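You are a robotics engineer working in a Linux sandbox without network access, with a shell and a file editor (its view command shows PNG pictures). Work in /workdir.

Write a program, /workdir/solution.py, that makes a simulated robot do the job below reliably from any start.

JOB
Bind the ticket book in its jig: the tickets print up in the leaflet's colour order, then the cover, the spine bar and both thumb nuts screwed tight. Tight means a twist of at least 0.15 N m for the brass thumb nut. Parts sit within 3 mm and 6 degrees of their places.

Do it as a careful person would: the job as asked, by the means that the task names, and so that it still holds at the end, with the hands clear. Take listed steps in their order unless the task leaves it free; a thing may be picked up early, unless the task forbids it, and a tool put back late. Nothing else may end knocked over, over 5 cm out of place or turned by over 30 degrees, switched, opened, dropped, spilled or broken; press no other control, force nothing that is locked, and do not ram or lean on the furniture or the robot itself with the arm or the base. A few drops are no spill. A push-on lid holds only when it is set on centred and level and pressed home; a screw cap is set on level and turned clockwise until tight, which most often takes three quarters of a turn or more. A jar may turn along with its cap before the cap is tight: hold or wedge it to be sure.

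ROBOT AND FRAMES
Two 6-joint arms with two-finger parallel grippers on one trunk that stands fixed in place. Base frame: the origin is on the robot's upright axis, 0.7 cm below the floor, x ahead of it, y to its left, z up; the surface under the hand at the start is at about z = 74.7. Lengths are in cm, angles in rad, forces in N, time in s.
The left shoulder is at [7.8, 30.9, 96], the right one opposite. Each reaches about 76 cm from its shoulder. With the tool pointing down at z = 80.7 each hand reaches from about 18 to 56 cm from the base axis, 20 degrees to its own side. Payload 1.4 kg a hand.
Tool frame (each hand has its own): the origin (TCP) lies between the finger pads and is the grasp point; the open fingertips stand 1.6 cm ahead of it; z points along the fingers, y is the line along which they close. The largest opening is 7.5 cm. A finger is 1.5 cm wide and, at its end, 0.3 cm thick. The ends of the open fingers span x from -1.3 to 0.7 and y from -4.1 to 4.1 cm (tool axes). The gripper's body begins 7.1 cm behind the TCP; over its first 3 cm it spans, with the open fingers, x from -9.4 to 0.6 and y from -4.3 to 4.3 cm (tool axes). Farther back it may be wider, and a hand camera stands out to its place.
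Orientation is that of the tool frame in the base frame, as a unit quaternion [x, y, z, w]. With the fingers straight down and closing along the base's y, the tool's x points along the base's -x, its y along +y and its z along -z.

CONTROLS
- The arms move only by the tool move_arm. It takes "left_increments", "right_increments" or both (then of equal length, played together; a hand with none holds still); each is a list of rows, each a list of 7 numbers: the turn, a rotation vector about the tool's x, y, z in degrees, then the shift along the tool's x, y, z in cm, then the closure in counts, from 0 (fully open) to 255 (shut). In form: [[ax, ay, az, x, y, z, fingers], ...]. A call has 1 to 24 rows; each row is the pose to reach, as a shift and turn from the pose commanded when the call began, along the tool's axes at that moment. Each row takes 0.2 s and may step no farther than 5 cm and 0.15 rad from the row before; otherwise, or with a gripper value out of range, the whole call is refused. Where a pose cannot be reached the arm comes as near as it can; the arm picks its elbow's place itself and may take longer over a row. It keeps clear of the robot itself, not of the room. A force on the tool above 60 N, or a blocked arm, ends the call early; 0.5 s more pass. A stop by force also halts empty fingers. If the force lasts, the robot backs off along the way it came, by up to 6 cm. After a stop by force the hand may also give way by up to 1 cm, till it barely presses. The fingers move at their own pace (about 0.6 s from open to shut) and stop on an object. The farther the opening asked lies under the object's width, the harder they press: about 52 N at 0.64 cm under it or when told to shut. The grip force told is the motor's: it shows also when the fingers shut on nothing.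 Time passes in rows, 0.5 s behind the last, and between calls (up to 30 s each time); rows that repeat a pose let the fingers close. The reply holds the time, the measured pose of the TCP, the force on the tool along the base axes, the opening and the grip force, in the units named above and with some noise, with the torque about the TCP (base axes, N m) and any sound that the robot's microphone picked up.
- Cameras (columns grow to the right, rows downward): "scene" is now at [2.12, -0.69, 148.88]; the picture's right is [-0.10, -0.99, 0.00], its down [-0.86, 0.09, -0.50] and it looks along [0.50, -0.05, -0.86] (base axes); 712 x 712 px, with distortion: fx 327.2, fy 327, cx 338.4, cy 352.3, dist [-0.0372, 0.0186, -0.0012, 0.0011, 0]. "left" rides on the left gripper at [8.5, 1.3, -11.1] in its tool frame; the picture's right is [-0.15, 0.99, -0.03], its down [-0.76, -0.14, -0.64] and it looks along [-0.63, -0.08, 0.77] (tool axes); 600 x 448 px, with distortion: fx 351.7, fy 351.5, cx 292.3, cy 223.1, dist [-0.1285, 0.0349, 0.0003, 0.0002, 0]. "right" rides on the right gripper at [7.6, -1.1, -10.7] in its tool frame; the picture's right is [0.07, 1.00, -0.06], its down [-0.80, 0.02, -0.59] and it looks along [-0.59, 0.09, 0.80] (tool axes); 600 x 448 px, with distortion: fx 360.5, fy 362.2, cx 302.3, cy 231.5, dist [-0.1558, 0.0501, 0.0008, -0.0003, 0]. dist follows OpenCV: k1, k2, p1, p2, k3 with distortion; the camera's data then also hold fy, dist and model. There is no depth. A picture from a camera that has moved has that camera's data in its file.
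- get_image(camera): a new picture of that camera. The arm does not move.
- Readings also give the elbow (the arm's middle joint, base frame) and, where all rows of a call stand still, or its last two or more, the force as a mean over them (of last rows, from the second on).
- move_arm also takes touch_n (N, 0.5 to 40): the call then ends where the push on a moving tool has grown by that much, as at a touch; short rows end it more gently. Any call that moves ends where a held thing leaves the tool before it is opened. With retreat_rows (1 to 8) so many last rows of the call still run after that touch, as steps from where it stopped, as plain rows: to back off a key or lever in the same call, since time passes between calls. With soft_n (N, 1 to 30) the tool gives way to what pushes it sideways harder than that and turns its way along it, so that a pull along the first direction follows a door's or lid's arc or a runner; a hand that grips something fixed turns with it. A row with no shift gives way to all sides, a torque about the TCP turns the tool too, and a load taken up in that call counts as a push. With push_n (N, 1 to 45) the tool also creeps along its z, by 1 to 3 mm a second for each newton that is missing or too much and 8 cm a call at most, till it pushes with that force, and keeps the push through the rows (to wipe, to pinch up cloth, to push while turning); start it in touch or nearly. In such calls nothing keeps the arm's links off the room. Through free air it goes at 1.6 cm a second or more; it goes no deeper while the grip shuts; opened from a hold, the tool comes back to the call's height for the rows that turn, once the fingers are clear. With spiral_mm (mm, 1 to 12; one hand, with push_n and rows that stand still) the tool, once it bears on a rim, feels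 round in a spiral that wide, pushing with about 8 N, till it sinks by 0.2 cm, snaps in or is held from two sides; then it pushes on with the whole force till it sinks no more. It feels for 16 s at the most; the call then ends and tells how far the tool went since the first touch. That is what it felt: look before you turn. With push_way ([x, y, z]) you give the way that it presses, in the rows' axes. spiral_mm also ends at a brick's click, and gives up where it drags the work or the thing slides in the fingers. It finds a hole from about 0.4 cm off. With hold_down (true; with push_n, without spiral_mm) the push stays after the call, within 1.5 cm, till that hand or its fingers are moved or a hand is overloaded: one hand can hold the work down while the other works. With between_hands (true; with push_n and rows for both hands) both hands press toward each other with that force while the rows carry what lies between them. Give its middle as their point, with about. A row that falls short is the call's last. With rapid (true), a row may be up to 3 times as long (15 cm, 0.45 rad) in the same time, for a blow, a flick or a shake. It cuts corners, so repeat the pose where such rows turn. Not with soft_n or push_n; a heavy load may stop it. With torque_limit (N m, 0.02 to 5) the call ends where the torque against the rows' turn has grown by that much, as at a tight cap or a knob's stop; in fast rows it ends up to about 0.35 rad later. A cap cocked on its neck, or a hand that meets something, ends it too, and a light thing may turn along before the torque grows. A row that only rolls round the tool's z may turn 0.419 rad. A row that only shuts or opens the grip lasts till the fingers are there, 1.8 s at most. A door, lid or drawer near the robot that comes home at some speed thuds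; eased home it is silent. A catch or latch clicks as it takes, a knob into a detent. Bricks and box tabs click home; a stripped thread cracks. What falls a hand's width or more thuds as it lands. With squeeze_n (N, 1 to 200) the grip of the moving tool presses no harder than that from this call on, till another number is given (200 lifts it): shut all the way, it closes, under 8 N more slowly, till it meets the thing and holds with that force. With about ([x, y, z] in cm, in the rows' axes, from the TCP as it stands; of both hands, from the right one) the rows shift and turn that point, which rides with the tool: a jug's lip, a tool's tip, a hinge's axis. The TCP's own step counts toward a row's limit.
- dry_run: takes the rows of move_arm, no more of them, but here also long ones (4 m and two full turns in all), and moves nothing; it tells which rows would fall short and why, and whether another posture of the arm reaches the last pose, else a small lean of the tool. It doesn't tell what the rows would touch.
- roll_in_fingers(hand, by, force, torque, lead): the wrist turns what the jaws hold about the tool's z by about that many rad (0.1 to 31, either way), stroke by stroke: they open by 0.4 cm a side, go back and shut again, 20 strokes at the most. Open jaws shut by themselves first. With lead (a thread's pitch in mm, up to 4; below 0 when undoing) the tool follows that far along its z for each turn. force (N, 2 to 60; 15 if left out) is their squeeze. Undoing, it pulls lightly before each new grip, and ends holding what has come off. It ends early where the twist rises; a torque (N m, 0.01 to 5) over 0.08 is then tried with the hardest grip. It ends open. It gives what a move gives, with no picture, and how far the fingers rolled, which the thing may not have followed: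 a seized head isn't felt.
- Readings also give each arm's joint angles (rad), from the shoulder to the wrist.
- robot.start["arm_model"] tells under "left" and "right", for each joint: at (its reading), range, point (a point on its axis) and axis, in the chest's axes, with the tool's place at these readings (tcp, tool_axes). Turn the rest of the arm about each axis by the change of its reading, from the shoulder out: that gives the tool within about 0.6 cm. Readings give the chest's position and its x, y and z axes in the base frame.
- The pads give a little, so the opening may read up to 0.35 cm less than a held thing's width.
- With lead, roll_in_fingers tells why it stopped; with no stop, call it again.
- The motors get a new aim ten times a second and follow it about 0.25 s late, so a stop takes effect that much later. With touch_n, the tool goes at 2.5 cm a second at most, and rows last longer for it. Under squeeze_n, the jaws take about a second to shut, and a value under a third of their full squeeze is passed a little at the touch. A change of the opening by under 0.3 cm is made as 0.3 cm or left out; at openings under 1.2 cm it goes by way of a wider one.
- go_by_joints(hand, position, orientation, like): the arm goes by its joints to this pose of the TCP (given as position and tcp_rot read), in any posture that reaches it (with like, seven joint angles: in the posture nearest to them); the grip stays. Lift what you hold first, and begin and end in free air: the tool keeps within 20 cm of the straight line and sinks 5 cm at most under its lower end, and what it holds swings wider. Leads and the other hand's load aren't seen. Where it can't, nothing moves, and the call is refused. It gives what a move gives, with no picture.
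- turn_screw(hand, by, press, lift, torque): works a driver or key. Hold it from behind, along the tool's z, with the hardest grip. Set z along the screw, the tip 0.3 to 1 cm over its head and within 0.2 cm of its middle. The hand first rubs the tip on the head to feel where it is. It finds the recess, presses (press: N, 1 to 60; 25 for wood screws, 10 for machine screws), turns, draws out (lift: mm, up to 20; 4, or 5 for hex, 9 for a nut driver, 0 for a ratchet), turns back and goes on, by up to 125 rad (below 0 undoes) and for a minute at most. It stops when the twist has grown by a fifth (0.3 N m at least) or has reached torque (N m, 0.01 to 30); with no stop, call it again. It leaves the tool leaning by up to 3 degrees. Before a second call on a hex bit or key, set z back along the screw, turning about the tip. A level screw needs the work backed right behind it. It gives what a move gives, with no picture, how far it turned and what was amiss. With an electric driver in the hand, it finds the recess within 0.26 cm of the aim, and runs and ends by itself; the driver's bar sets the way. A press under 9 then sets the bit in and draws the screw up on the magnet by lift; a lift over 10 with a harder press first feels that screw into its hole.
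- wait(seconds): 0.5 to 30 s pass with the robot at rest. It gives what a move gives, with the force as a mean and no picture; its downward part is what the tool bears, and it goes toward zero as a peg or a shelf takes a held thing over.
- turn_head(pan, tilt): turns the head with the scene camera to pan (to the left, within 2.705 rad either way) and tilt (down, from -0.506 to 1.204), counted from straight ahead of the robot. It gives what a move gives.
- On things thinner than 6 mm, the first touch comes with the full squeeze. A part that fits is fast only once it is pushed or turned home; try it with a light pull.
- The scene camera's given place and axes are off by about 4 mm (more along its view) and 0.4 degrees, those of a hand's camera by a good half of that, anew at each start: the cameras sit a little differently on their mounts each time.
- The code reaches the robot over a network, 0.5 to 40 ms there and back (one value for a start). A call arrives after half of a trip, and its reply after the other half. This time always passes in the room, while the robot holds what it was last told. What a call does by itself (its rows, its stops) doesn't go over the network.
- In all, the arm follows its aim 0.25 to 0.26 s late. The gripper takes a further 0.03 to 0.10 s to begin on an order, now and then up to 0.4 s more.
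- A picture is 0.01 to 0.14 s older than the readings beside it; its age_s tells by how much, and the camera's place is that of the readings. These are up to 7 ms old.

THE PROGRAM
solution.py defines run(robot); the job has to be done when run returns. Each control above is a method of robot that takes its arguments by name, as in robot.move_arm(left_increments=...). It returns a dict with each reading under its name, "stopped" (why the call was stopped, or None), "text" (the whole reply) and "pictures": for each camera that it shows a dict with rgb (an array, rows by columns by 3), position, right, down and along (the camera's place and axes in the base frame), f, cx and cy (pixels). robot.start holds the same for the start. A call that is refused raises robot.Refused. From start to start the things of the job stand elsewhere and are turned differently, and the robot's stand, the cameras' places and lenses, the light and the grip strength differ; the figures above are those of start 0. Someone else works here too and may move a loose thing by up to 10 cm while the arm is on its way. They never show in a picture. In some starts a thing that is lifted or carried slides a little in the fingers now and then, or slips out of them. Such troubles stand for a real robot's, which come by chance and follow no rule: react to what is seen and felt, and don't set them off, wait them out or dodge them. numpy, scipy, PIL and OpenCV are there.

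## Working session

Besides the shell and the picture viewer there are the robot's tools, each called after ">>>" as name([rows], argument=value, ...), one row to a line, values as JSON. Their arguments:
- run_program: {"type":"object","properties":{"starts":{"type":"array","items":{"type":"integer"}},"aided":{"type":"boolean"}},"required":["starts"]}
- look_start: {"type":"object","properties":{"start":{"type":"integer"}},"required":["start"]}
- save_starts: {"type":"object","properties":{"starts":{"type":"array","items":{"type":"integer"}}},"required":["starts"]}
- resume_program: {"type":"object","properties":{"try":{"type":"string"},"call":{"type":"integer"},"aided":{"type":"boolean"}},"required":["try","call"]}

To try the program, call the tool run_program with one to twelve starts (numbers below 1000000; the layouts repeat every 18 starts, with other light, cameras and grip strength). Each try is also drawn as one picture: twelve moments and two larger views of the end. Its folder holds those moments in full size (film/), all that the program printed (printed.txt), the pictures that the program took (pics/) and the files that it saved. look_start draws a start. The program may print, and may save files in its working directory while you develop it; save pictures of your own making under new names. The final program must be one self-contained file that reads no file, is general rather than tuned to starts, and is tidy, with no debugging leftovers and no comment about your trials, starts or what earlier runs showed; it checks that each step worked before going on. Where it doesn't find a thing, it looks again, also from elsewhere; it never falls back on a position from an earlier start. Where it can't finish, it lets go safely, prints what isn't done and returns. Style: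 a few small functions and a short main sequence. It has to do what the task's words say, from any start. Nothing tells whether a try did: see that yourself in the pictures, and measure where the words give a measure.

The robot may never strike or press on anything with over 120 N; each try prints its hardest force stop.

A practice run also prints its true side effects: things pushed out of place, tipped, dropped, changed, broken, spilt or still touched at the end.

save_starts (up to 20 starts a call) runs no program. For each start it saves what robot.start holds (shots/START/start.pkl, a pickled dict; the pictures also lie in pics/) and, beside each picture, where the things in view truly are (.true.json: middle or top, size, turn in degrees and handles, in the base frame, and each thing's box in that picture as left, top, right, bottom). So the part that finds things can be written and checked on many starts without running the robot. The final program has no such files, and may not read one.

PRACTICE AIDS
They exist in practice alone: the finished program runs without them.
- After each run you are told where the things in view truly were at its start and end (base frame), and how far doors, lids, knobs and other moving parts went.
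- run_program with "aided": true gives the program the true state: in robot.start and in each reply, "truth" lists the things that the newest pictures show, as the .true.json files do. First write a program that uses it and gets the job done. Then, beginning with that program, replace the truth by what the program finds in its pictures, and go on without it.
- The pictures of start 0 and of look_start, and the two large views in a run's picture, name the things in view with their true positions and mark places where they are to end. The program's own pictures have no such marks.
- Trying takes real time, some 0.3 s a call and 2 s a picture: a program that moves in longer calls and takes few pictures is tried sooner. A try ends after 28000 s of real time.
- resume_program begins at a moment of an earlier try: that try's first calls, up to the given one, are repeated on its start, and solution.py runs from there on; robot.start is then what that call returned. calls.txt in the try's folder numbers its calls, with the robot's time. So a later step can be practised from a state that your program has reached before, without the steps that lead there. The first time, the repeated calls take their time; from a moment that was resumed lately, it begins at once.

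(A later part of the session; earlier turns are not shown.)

```bash
cd /workdir; cat src/10_camera.py src/30_kin.py src/40_board.py src/50_parts.py; grep -n "0.85" src/20_grid.py
```

```text
# ---------------------------------------------------------------- poses and pictures

def first(items):
    return items[0]


def turn(axis, degrees):
    return cv2.Rodrigues(np.eye(3)["xyz".index(axis)] * np.radians(degrees))[0]


def frame(rotation=np.eye(3), origin=(0, 0, 0)):
    pose = np.eye(4)
    pose[:3, :3], pose[:3, 3] = rotation, origin
    return pose


def inverse(pose):
    return frame(pose[:3, :3].T, -pose[:3, :3].T @ pose[:3, 3])


def apply(pose, points):
    return np.asarray(points, float) @ pose[:3, :3].T + pose[:3, 3]


def nudged(pose, twist):
    """The pose shifted by twist[:3] and turned about its own origin by twist[3:]."""
    return frame(Rot.from_rotvec(twist[3:]).as_matrix() @ pose[:3, :3], pose[:3, 3] + twist[:3])


def shifted(pose, x=0.0, y=0.0, z=0.0):
    return frame(pose[:3, :3], pose[:3, 3] + [x, y, z])


def yaw_of(pose):
    return np.degrees(np.arctan2(-pose[0, 1], pose[1, 1]))


def tilt_of(pose):
    return np.degrees(np.arccos(min(abs(pose[2, 2]), 1)))


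def twist_between(start, goal):
    return np.r_[goal[:3, 3] - start[:3, 3], Rot.from_matrix(goal[:3, :3] @ start[:3, :3].T).as_rotvec()]


def unit(vectors):
    return vectors / np.maximum(np.linalg.norm(vectors, axis=-1, keepdims=True), 1e-9)


def blur(image, sigma):
    return cv2.GaussianBlur(image, (0, 0), sigma)


def sample(image, pixels):
    """Interpolated values of an image at an array of pixels."""
    x = np.clip(pixels[..., 0], 0, image.shape[1] - 1.001)
    y = np.clip(pixels[..., 1], 0, image.shape[0] - 1.001)
    col, row = x.astype(int), y.astype(int)
    a, b = (x - col, y - row) if image.ndim == 2 else ((x - col)[..., None], (y - row)[..., None])
    return ((image[row, col] * (1 - a) + image[row, col + 1] * a) * (1 - b)
            + (image[row + 1, col] * (1 - a) + image[row + 1, col + 1] * a) * b)


class View:
    """A picture with its lens; `read` is the camera's pose as told, `pose` the one to project with."""

    def __init__(self, picture):
        self.rgb = np.ascontiguousarray(picture["rgb"])
        self.log = np.log(self.rgb.astype(np.float32) + 8)
        self.lens = np.array([[picture["f"], 0, picture["cx"]],
                              [0, picture.get("fy", picture["f"]), picture["cy"]], [0, 0, 1.0]])
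        self.dist = np.array(picture.get("dist", np.zeros(5)), float)
        axes = np.array([picture["right"], picture["down"], picture["along"]], float).T
        self.read = frame(Rot.from_matrix(axes).as_matrix(), picture["position"])
        self.pose = self.read
        self.free = np.ones(self.rgb.shape[:2], bool)

    def project(self, points):
        local = apply(inverse(self.pose), points)
        x, y = np.moveaxis(np.clip(local[..., :2] / np.maximum(local[..., 2:], 1e-3), -3, 3), -1, 0)
        k1, k2, p1, p2, k3 = self.dist
        r = np.minimum(x * x + y * y, 3.0)
        bent = np.stack([x * k + 2 * p1 * x * y + p2 * (r + 2 * x * x),
                         y * k + p1 * (r + 2 * y * y) + 2 * p2 * x * y], -1)
        return bent * self.lens.diagonal()[:2] + self.lens[:2, 2]

    def rays(self, pixels):
        """Unit rays through pixels, in the camera's own axes."""
        flat = cv2.undistortPointsIter(np.asarray(pixels, float).reshape(-1, 1, 2), self.lens, self.dist,
                                       None, None, (cv2.TERM_CRITERIA_COUNT, 12, 0))[:, 0]
        return unit(np.c_[flat, np.ones(len(flat))])

    def on_level(self, pixels, height):
        rays = self.rays(pixels) @ self.pose[:3, :3].T
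        return self.pose[:3, 3] + rays * (height - self.pose[2, 3]) / np.minimum(rays[:, 2:], -1e-3)

    def sees(self, pixels, margin=2):
        rows, cols = self.free.shape
        inside = np.all((pixels >= margin) & (pixels <= [cols - 1 - margin, rows - 1 - margin]), -1)
        return inside & self.free[np.clip(pixels[..., 1], 0, rows - 1).astype(int),
                                  np.clip(pixels[..., 0], 0, cols - 1).astype(int)]

    def from_above(self, image, centre, reach, step, height):
        """An image redrawn as a map of a level plane; also its points and which of them are seen."""
        axes = [c + np.arange(-round(r / step), round(r / step) + 1) * step for c, r in zip(centre, reach)]
        xs, ys = np.meshgrid(*axes, indexing="ij")
        points = np.stack([xs, ys, np.full_like(xs, height)], -1)
        pixels = self.project(points)
        return cv2.remap(image, pixels.astype(np.float32), None, cv2.INTER_LINEAR), points, self.sees(pixels)


def chroma(log_rgb):
    return log_rgb - log_rgb.mean(-1, keepdims=True)


# ---------------------------------------------------------------- the arms' geometry

def forward(side, q, with_jacobian=False):
    """The tool's pose for the joint angles q: swing, shoulder, elbow, wrist pitch, wrist yaw, roll."""
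    rotation, point, columns = np.eye(3), ARM_BASE * [1, side, 1], []
    for angle, axis, link in zip(q, (2, 1, 1, 1, 0, 2), ARM_LINKS):
        columns.append((point, rotation[:, axis]))
        rotation = rotation @ cv2.Rodrigues(np.eye(3)[axis] * angle)[0]
        point = point + rotation @ link
    pose = frame(rotation @ DOWN, point)
    if not with_jacobian:
        return pose
    points, axes = np.array(columns).transpose(1, 0, 2)
    return pose, np.c_[np.cross(axes, point - points), axes].T


def backward(side, pose):
    """Joint angles for a tool pose, and how many cm of reach are left there."""
    rotation = pose[:3, :3] @ DOWN
    wrist = pose[:3, 3] - rotation @ ARM_LINKS[5] - ARM_BASE * [1, side, 1]
    swing = np.arctan2(wrist[1], wrist[0])
    rest = cv2.Rodrigues(np.array([0, 0, -swing]))[0] @ rotation
    pitch, yaw, roll = np.arctan2(rest[0, 2], rest[2, 2]), -np.arcsin(rest[1, 2]), np.arctan2(*rest[1, :2])
    out = np.hypot(*wrist[:2]) - ARM_LINKS[0, 0] - ARM_LINKS[3, 2] * np.sin(pitch)
    up = wrist[2] - ARM_LINKS[3, 2] * np.cos(pitch)
    upper, fore, span = ARM_LINKS[1, 2], np.linalg.norm(ARM_LINKS[2]), np.hypot(out, up)
    bend = np.arccos(np.clip((span ** 2 - upper ** 2 - fore ** 2) / (2 * upper * fore), -1, 1))
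    shoulder = np.arctan2(out, up) - np.arctan2(fore * np.sin(bend), upper + fore * np.cos(bend))
    elbow = bend - np.arctan2(ARM_LINKS[2, 0], ARM_LINKS[2, 2])
    return np.array([swing, shoulder, elbow, pitch - shoulder - elbow, yaw, roll]), upper + fore - span


def read_joints(reply, hand, side):
    """The joint readings, sharpened by the finer readings of the tool's pose."""
    told = reply[hand + "_joint angles"]
    q = (np.delete(told, 2) - np.array([0, 0, 1, 1, 1, 0]) * np.pi / 2) * [-side, 1, 1, 1, side, side]
    pose, jacobian = forward(side, q, True)
    read = frame(Rot.from_quat(reply[hand + "_tcp_rot"]).as_matrix(), reply[hand + "_position"])
    weight = np.array([0.06, 0.06, 0.06, 0.8, 0.8, 0.8])
    system = np.r_[jacobian * weight[:, None], np.eye(6)]
    return q + np.linalg.lstsq(system, np.r_[twist_between(pose, read) * weight, np.zeros(6)], rcond=None)[0]


# ---------------------------------------------------------------- the board

class Board:
    """The board's frame, counted in cells of its grid: x away from the robot, y to the left, z up from its top."""

    def __init__(self, x, y, z, yaw, cell):
        self.values = np.array([x, y, z, yaw, cell])
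        self.pose, self.cell = frame(turn("z", yaw), (x, y, z)), cell

    def from_base(self, pose):
        local = inverse(self.pose) @ pose
        return frame(local[:3, :3], local[:3, 3] / self.cell)

    def to_base(self, pose):
        return self.pose @ frame(pose[:3, :3], pose[:3, 3] * self.cell)


def floor_under(points):
    return np.where(np.all(abs(points[..., :2]) < BOARD / 2 + 0.3, axis=-1), 0.0, TABLE_TOP)


def in_jig(place):
    return bool(abs(place[0] - 5) < 4 and abs(place[1]) < 7)


def best_on_lattice(score, centre, reach, counts, rounds):
    """The best of a lattice of candidates, which is laid ever finer round the best so far."""
    centre, reach, counts = np.array(centre, float), np.array(reach, float), np.array(counts)
    for _ in range(rounds):
        axes = [c + r * np.linspace(-1, 1, n) for c, r, n in zip(centre, reach, counts)]
        lattice = np.stack(np.meshgrid(*axes), -1).reshape(-1, len(axes))
        scores = np.concatenate([score(batch) for batch in np.array_split(lattice, len(lattice) // 2000 + 1)])
        centre, reach, counts = lattice[scores.argmax()], 2.6 * reach / np.maximum(counts - 1, 5), np.minimum(counts, 7)
    return centre, scores.max()


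def find_board(view):
    """Finds the grey board on the wooden table in a scene picture, or None."""
    view.pose = view.read
    warmth, _, _ = view.from_above(view.log[..., 0] - view.log[..., 2], (50, 0), (60, 100), 0.25, BOARD_HEIGHT)
    t = np.linspace(-0.95, 0.95, 12)
    rim = np.concatenate([np.c_[np.full(12, s), t][:, ::flip] for flip in (1, -1) for s in (1, -1)])
    outward = np.trunc(rim) @ [1, 1j]
    rim = rim * BOARD / 2 @ [1, 1j]

    def contrast(candidates, gap):
        x, y, yaw, cell = candidates.T[..., None]
        outer, inner = (4 * (x + 10 + 1j * (y + 100) + np.exp(1j * np.radians(yaw)) * (rim * cell + g * outward))
                        for g in (gap, -gap))
        outer, inner = (sample(warmth, np.stack([z.imag, z.real], -1)) for z in (outer, inner))
        return np.clip(outer - inner, -0.1, 0.45).mean(1)

    rough, _ = best_on_lattice(lambda c: contrast(c, 2.2), (45, 0, 0, 0.96), (18, 26, 24, 0.04), (19, 27, 17, 3), 2)
    (x, y, yaw, cell), score = best_on_lattice(lambda c: contrast(c, 0.5), rough, (1.6, 2, 2, 0.04), (9,) * 4, 3)
    return Board(x, y, BOARD_HEIGHT, yaw, cell) if score > 0.15 else None


# ---------------------------------------------------------------- finding parts in pictures

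class Part:
    """A part of the book. Its frame lies in the middle of its top face, y along it, x toward its holes."""

    def __init__(self, name, posts, level):
        self.name, self.kind, self.posts, self.level = name, name if name in SIZES else "ticket", posts, level
        self.width, self.length, self.thick, hole_x = SIZES[self.kind]
        self.is_card = self.kind in ("ticket", "cover")
        self.holes = posts - posts.mean(0) + [hole_x, 0, 0]
        self.home = frame(origin=[*(posts[0] - self.holes[0])[:2], level + self.thick])
        self.mouth = self.holes.mean(0) - [0, 0, self.thick]
        self.corners = np.array(list(product((-0.5, 0.5), (-0.5, 0.5), (-1, 0)))) * [self.width, self.length, self.thick]
        self.pose = None
        along = np.linspace(-1, 1, 28) * (self.length / 2 - 0.4)
        across = [x for x in np.linspace(-1, 1, 14) * (self.width / 2 - 0.3)
                  if self.kind != "ticket" or abs(x - NOTCH_X) > 0.75]
        rim = np.array([p for s in (1, -1) for p in [[s * self.width / 2, y, 0] for y in along]
                        + [[x, s * self.length / 2, 0] for x in across]])
        outward = np.trunc(rim / [self.width, self.length, 1] * 2.001)
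        self.rim = np.concatenate([rim] + [hole + circle(16) * HOLE_RADIUS for hole in self.holes])
        self.outward = np.concatenate([outward] + [-circle(16)] * len(self.holes))
        self.on_hole = np.arange(len(self.rim)) >= len(rim)
        self.plain = np.array([[hole_x, y, 0] for y in along if abs(abs(y) - POSTS[1, 1]) > 0.6])

    def distance(self, points):
        """How far points, given in the part's frame, lie outside its outline."""
        if self.kind == "nut":
            return np.hypot(points[..., 0], points[..., 1]) - self.width / 2
        return np.maximum(abs(points[..., 0]) - self.width / 2, abs(points[..., 1]) - self.length / 2)

    def twins(self, pose):
        """The poses that come to the same for this part."""
        step = 360 if self.is_card else 20 if self.kind == "nut" and tilt_of(pose) < 1 else 180
        return [pose @ frame(turn("z", angle)) for angle in range(0, 360, step)]


def circle(count):
    angles = np.linspace(0, 2 * np.pi, count, endpoint=False)
    return np.c_[np.cos(angles), np.sin(angles), 0 * angles]


def describe_colour(relative):
    """Hue (degrees), saturation and brightness of log colours taken relative to a grey."""
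    a, b = relative @ np.array([2, -1, -1]) / 6 ** 0.5, relative @ np.array([0, 1, -1]) / 2 ** 0.5
    return np.stack([np.degrees(np.arctan2(b, a)), np.hypot(a, b), relative.mean(-1)], -1)


def colour_gap(colours, wanted):
    hue = (colours[..., 0] - wanted[0] + 180) % 360 - 180
    saturation = np.log((colours[..., 1] + 0.02) / wanted[1])
    return np.hypot(hue / (8 + 2.5 / wanted[1]), saturation / 0.45)


def ramp(values, low, high):
    return np.clip((values - low) / (high - low), 0, 1)


def silhouette(view, part, pose):
    """The points of a part's outline as this camera sees it, and how sharply each can be told."""
    eye = apply(inverse(pose), view.pose[:3, 3])
    foot = part.rim - [0, 0, part.thick]
    side = np.linalg.norm(np.cross(unit(part.rim - eye), unit(foot - eye)), axis=1) * view.lens[0, 0]
    side *= np.maximum((unit((eye - part.rim) * [1, 1, 0]) * part.outward).sum(1), 0) * ~part.on_hole
    if part.thick > 0.5:
        return np.where(side[:, None] > 0, foot, part.rim), np.where(side > 0, 0.5, 1.0)
    return part.rim, 1 / (1 + (side / 1.5) ** 2)


def find_edges(view, part, pose, points, reach):
    """Looks across each outline point for the place where the part's colour ends."""
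    pixels = view.project(apply(pose, points))
    along = unit(view.project(apply(pose, points + 0.01 * np.cross(part.outward, [0, 0, 1]))) - pixels)
    normals = np.c_[along[:, 1], -along[:, 0]]
    steps = np.arange(-reach - 3, reach + 8.1, 0.5)
    lines = pixels[:, None] + steps[:, None] * normals[:, None]
    profile = np.mean([sample(view.rgb, lines + shift * along[:, None]) for shift in (-1, 0, 1)], 0)
    plain = view.project(apply(pose, part.plain))
    plain = plain[view.sees(plain)] if view.sees(plain).any() else plain
    off = np.log(profile + 8) - np.median(sample(view.log, plain), 0)
    alike = 1 / (1 + (np.linalg.norm(chroma(off), axis=2) / 0.12) ** 2)
    change = np.linalg.norm(profile[:, 4:] - profile[:, :-4], axis=2)
    if part.thick > 0.5:
        tint_change = 150 * np.linalg.norm(chroma(off[:, 4:] - off[:, :-4]), axis=2)
        change = np.where(part.on_hole[:, None], change, np.hypot(0.3 * change, tint_change))
    # A printed line has the same colour on both sides; an edge has not.
    differs = ramp(np.linalg.norm(off[:, 22:] - off[:, :-22], axis=2), 0.03, 0.25)
    ends = np.where(part.on_hole[:, None], 1.0, (1.2 - np.maximum(alike[:, 12:-10], alike[:, 22:])) * (differs + 0.1))
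    merit = np.sqrt(change[:, 4:-14]) * alike[:, 1:-21] * ends / (1 + 0.5 * (steps[6:-16] / reach) ** 2)
    window = merit.argmax(1)[:, None] + np.arange(9)
    peak = np.take_along_axis(change, window, 1)
    mass = np.maximum(peak - 0.6 * peak.max(1, keepdims=True), 1e-6)
    found = pixels + normals * ((steps[2:-2][window] * mass).sum(1) / mass.sum(1))[:, None]
    inside, ends = (np.take_along_axis(values, window[:, :1], 1)[:, 0] for values in (alike, ends))
    clear = ramp(peak.max(1), 5, 16) * ramp(inside, 0.05, 0.3) * ramp(ends, 0.15, 0.5)
    return found, normals, view.sees(pixels, 4), clear


def fit_part(view, part, guess, freedom, reaches=(9, 5, 3, 2)):
    """Fits a part's pose to a picture. `freedom` bounds each shift and turn along the part's own axes.

    Gives the pose and, for each outline point, 1 where it lies on an edge, 0 where not, NaN where hidden."""
    state, spread = np.zeros(7), np.r_[freedom, 0.3]

    def posed(values):
        return guess @ nudged(np.eye(4), values[:6])

    for reach in reaches:
        points, sharp = silhouette(view, part, posed(state))
        found, normals, seen, clear = find_edges(view, part, posed(state), points, reach)

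        def misfit(values):
            return ((view.project(apply(posed(values), points)) - found) * normals).sum(1) + values[6]

        slopes = np.array([misfit(state + 1e-4 * e) - misfit(state) for e in np.eye(7)]).T * 1e4
        for width in (reach, reach / 2, reach / 3, reach / 4):
            error = misfit(state)
            weight = seen * clear * sharp / (1 + (error / width) ** 2)
            state += np.linalg.lstsq(np.r_[slopes * weight[:, None], np.diag(1 / spread)],
                                     -np.r_[error * weight, state / spread], rcond=None)[0]
    view.fit = dict(found=found, error=misfit(state), weight=weight, bias=state[6])  # DEV
    return posed(state), np.where(seen, (abs(misfit(state)) * sharp < 1.0) & (clear > 0.3), np.nan)


def support(agreement):
    """The share of the visible outline points that lie on an edge; small where few are visible."""
    return np.nansum(agreement) / max(np.isfinite(agreement).sum(), 0.35 * len(agreement))
115:    if hits.mean() < 0.85 or min(marks[hits].sum(), (1 - marks[hits]).sum()) < 50:
```

```bash
cd /workdir; cat my/exp.sh my/final.sh my/devlib.py my/devtail.py my/dev.py my/sum.sh my/brief.py; sed -n 85,124p src/20_grid.py; cat my/t20.py
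```

```text
#!/bin/bash
# usage: exp.sh ["resume='018_start0',first=9,count=1"] [extra.py]
cd /workdir; { cat src/*.py my/devlib.py my/devtail.py; echo "DEV.update($1)"; [ -n "$2" ] && cat $2; } > solution.py; python3 -m py_compile solution.py
#!/bin/bash
cd /workdir; cat src/*.py | grep -v '# DEV$' > solution.py; python3 -m py_compile solution.py; wc -l solution.py; awk 'length>120' solution.py

import pickle, time, re
np.set_printoptions(precision=2, suppress=True, linewidth=200)
DEV = dict(views=[], kicks=[], robot=None, calls=0, t0=time.time(), out=open("dev.txt", "w"), truth=None)
def dev(*a):
    print(f"[{DEV['calls']}]", *a, file=DEV["out"], flush=True)
def dev_kick(arm, step, push, moved):
    DEV["kicks"].append((arm.hand, step, push, moved, arm.q))
def dev_view(arm, view, expected):
    tw = twist_between(expected, view.pose)
    if not view.placed: dev("  view NOT placed", getattr(view, "debug", {}).get("frac"))
    view.call = DEV["calls"]; view.surprise = tw
    DEV["views"].append(dict(call=DEV["calls"], hand=arm.hand, pic=DEV["pic"], pose=view.pose, placed=view.placed, mount=arm.mount, opening=arm.opening,
                             board=arm.board.values, tool=arm.tool(), q=arm.q, offsets=arm.offsets, truth=DEV["truth"], colour=view.board_colour, marks=[]))
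def dev_mark(part, pose):
    if DEV["views"]: DEV["views"][-1]["marks"].append((part.name, pose))
def deg(tw): return np.r_[tw[:3], np.degrees(tw[3:])]
class Spy:
    def __init__(s, robot):
        s.r = robot; s.start = robot.start; s.Refused = robot.Refused; DEV["truth"] = robot.start.get("truth")
    def __getattr__(s, name):
        def call(**k):
            r = getattr(s.r, name)(**k); DEV["calls"] += 1
            if r.get("truth"): DEV["truth"] = r["truth"]
            if name == "get_image": DEV["pic"] = {a: b for a, b in r["pictures"][k["camera"]].items() if a != "rgb"}
            odd = [l for l in r.get("text", "").split("\n") if l.strip() and not re.match(r"(left|right)[_ ]|time:|chest|head pan|truth", l)]
            if odd and name != "get_image" and not r.get("stopped"): dev("  TEXT", name, " / ".join(odd)[:300])
            if DEV.get("trace") and name != "get_image":
                DEV.setdefault("traces", []).append((DEV["calls"], name, k, {a: b for a, b in r.items() if a != "pictures"}))
            return r
        return call
def truth_of(board, name):
    out = []
    for x in DEV["truth"] or []:
        n = x["name"].split()
        if (n[0] if "gift" in n else n[-1]) == name:
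            P = frame(turn("z", x["yaw"] + 90), x["centre"]); out.append((DEV["true_board"].from_base(P), x))
    return out
def dev_start(robot):
    b = [x for x in robot.start.get("truth") or [] if "project" in x["name"]]
    if b:
        b = b[0]; sc = b["size"][0] / 80
        DEV["true_board"] = Board(*b["centre"][:2], b["foot_top_z"][0] + sc, b["yaw"] + 90, sc); dev("true board", DEV["true_board"].values, sc)
    return Spy(robot)
def dev_end():
    dev("real time", round(time.time() - DEV["t0"]), "cpu", round(time.process_time()))
    pickle.dump(dict(views=DEV["views"], kicks=DEV["kicks"], traces=DEV.get("traces")), open("log.pkl", "wb"))
def dev_pose(p): return f"({p[0,3]:.2f} {p[1,3]:.2f} {p[2,3]:.2f} yaw {yaw_of(p):.1f} tilt {tilt_of(p):.1f})"

def dev_step(bench, part):
    DEV.setdefault("steps", []).append(DEV["calls"])
    dev("== STEP", len(DEV["steps"]) - 1 + DEV.get("first", 0), part.name, "t", bench.arms[0].reply.get("time"), bench.arms[1].reply.get("time"), "real", round(time.time() - DEV["t0"]))
    pickle.dump(dict(order=bench.order, leaflet=bench.leaflet, board=bench.board.values,
                     arms=[(a.board.values, a.mount, a.offsets, a.kicks) for a in bench.arms]), open("cal.pkl", "wb"))
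    if len(DEV["steps"]) > DEV.get("count", 99): raise SystemError("dev stop")


real_run, real_parts = run, parts_in_order
def dev_ready(bench):
    c = pickle.load(open(f"/workdir/runs/{DEV['resume']}/cal.pkl", "rb"))
    bench.order, bench.leaflet, bench.board = c["order"], c["leaflet"], Board(*c["board"])
    for a, (b, a.mount, a.offsets, a.kicks) in zip(bench.arms, c["arms"]):
        a.board = Board(*b); a.closure = int(255 * (1 - a.opening / 7.5)); a.rest()
    bench.look()
def run(robot):
    global parts_in_order
    spy = dev_start(robot)
    if DEV.get("resume"):
        spy.start = dict(spy.wait(seconds=0.5)); spy.start["pictures"] = spy.get_image(camera="scene")["pictures"]
        Bench.get_ready = dev_ready
    parts_in_order = lambda c: real_parts(c)[DEV.get("first", 0):]
    try: real_run(spy)
    except Exception:
        import traceback; dev(traceback.format_exc())
    finally: dev_end()
import sys,os,pickle,time,glob; sys.path.insert(0,'/workdir/my')
from ld import *; from plot import *
DEV={}
def dev(*a): print(*a)
for f in sorted(glob.glob('/workdir/src/*.py')): exec(open(f).read())
np.set_printoptions(precision=2,suppress=True,linewidth=200)
def all_things(s):
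    th={}
    for k in map(int,os.listdir('/workdir/shots')):
        if k%18==s%18:
            for x in things(k): th.setdefault((x['name'],round(x['centre'][1]/4) if 'nut' in x['name'] else 0),x)
    return list(th.values())
def true_board(s):
    b=[x for x in all_things(s) if 'project' in x['name']]
    if not b: return None
    b=b[0]; sc=b['size'][0]/80
    return Board(*b['centre'][:2],b['foot_top_z'][0]+sc,b['yaw']+90,sc)
SH=sorted(map(int,os.listdir('/workdir/shots')))
def short(x):
    n=x['name'].split(); return n[0] if 'gift' in n else n[-1]
def mkpart(n): return Part(n,POSTS[:1] if n=='nut' else POSTS,1.1)
def load(run,calls=None):
    L=pickle.load(open(f'/workdir/runs/{run}/log.pkl','rb'))['views']; out=[]
    pics={}
    for f in glob.glob(f'/workdir/runs/{run}/pics/*[0-9]_[lr]*t.json'):
        pics[tuple(np.round(json.load(open(f))['position'],2))]=f[:-4]+'png'
    for r in L:
        f=pics.get(tuple(np.round(r['pic']['position'],2)))
        if f is None or (calls and r['call'] not in calls): continue
        v=View(dict(r['pic'],rgb=cv2.imread(f)[...,::-1])); a=Arm.__new__(Arm); a.mount=r['mount']; a.opening=r['opening']; a.hide_gripper(v); v.pose=r['pose']; v.board_colour=r['colour']; v.r=r; v.file=f; out.append(v)
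    return out
def dev_pose(p): return f"({p[0,3]:.2f} {p[1,3]:.2f} {p[2,3]:.2f} yaw {yaw_of(p):.1f} tilt {tilt_of(p):.1f})"
def deg(tw): return np.r_[tw[:3], np.degrees(tw[3:])]
def dev_mark(*a): pass
#!/bin/bash
# usage: sum.sh RUN [pattern]
cd /workdir; for d in $(ls -d runs/$1_* | sort -t t -k3 -n); do echo "##### $d"; grep -E "${2:-TROUBLE|NOT placed|SHIFTED|UNSETTLED|stopped|resync|Error|real time}" $d/dev.txt | cut -c1-${3:-160}; grep -v "Trying again" $d/printed.txt; done
import sys,glob,re
for d in sorted(glob.glob(f'/workdir/runs/{sys.argv[1]}_*'),key=lambda d:int(d.split('start')[1])):
    o=f"{d.split('/')[-1]}(L{int(d.split('start')[1])%18}):"; n=0
    for l in open(d+'/dev.txt'):
        w=l.split()
        if len(w)<3: continue
        if w[1]=='turned': n+=1; last=l.split()[-1].strip('[]') or l.split()[-2]; continue
        if n and w[1] in('==','real','TROUBLE'): o+=f' t{n}:{last}'; n=0
        if w[1]=='==': o+=' |'+w[4][:3]
        elif w[1]=='plan': o+=f' {w[4][0]}{w[6].strip(",")}'+('' if 'True' in l else '>')
        elif w[1]=='LANDED': o+=f'#{w[2]}'
        elif w[1]=='TROUBLE': o+=f' T{w[0]}'
        elif w[1]=='view': o+='?'
        elif w[1]=='real': o+=f' || {w[0]} {w[3]}s'
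        elif 'Error' in l: o+=' ERR'
    print(o)
        for shift in range(5):
            heavy = (index + shift) % 5 == 0
            scores[k, shift] = (level[heavy] - level.mean()).sum() / (heavy.sum() + 20)
    return scores


def locate_on_grid(view, doubt):
    """Corrects view.pose, a guess good to about `doubt` cells, by the grid; tells whether that worked."""
    view.bare, view.board_colour = board_pixels(view)
    if view.bare.sum() < 5000:
        return False
    pixels, ways, strength = line_points(view, view.bare)
    if len(pixels) < 300:
        return False
    rays = view.rays(pixels)
    steep = rays @ view.pose[2, :3] < -0.5
    if steep.sum() < 300:
        return False
    normals = unit(np.cross(rays, view.rays(pixels + ways)))[steep]
    rotation, marks, aligned = grid_rotation(view.pose[:3, :3], normals)
    rays, marks, strength = rays[steep][aligned], marks[aligned], strength[steep][aligned]
    if min(marks.sum(), (1 - marks).sum()) < 60:
        return False
    pose, distance = grid_phase(frame(rotation, view.pose[:3, 3]), rays, marks)
    for radius, width in ((6, 2), (6, 1.5), (8, 1.5), (11, 1.5), (15, 1.5), (20, 1), (40, 1), (40, 0.7), (40, 0.7)):
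        spots, error, gradient = grid_offsets(pose, rays, marks)
        weight = (distance < radius) / (1 + (error * view.lens[0, 0] / width) ** 2)
        pose = nudged(pose, np.linalg.lstsq(gradient * weight[:, None], -error * weight, rcond=None)[0])
    hits = abs(error) * view.lens[0, 0] < 0.8
    view.debug = dict(n=len(hits), frac=hits.mean(), spots=spots, marks=marks, strength=strength, hits=hits)  # DEV
    if hits.mean() < 0.85 or min(marks[hits].sum(), (1 - marks[hits]).sum()) < 50:
        return False
    scores = heavy_line_scores(spots[hits], marks[hits], strength[hits])
    view.debug["scores"] = scores  # DEV
    shifts = np.arange(-3, 4)
    for k in (0, 1):
        cost = ((pose[k, 3] + shifts - view.pose[k, 3]) / doubt) ** 2 - 40 * scores[k, shifts % 5]
        pose[k, 3] += shifts[cost.argmin()]
    view.pose = pose
    return True
from t21 import *
for s in map(int,sys.argv[1:]):
    b,T=setup(s)
    out=[]; t=time.time()
    for x in all_things(s):
        n=short(x)
        if n not in COLOURS: continue
        p=mkpart(n); p.home[2,3]=4.55; P=T.from_base(frame(turn('z',x['yaw']+90),x['centre'])); P[2,3]=p.thick+.8*p.is_card; p.pose=P; line=n[:3]+':'
        for i in range(3):
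            try: m=plan(b,p,None)
            except Trouble: line+='FAIL'; break
            g=m.grasp; line+=f'{g.arm.hand[0]}{g.lean}'+(f's' if g.shift else '')+(f'k{g.skew}' if g.skew else '')+(f't{g.tip}' if g.tip else '')
            if m.final: goal=finish(b,p,g.arm,gripped(p,m.start,g))[1]; line+=f'h{tilt_of(goal):.0f}' if tilt_of(goal)>.5 else ''; break
            line+='>rail>' if m.goal[2,3]>.9 and p.is_card else f'>({m.goal[0,3]:.0f},{m.goal[1,3]:.0f})>'; p.pose=m.goal
        out.append(line)
    for k in (0,1):
        g,st=turning_plan(b,Part('nut',POSTS[k:k+1],3.55)); out.append(f'turn:{g.arm.hand[0]}{g.lean}/{st[0]-st[-1]:.0f}')
    print(s,' '.join(out),f'{time.time()-t:.0f}s')
```

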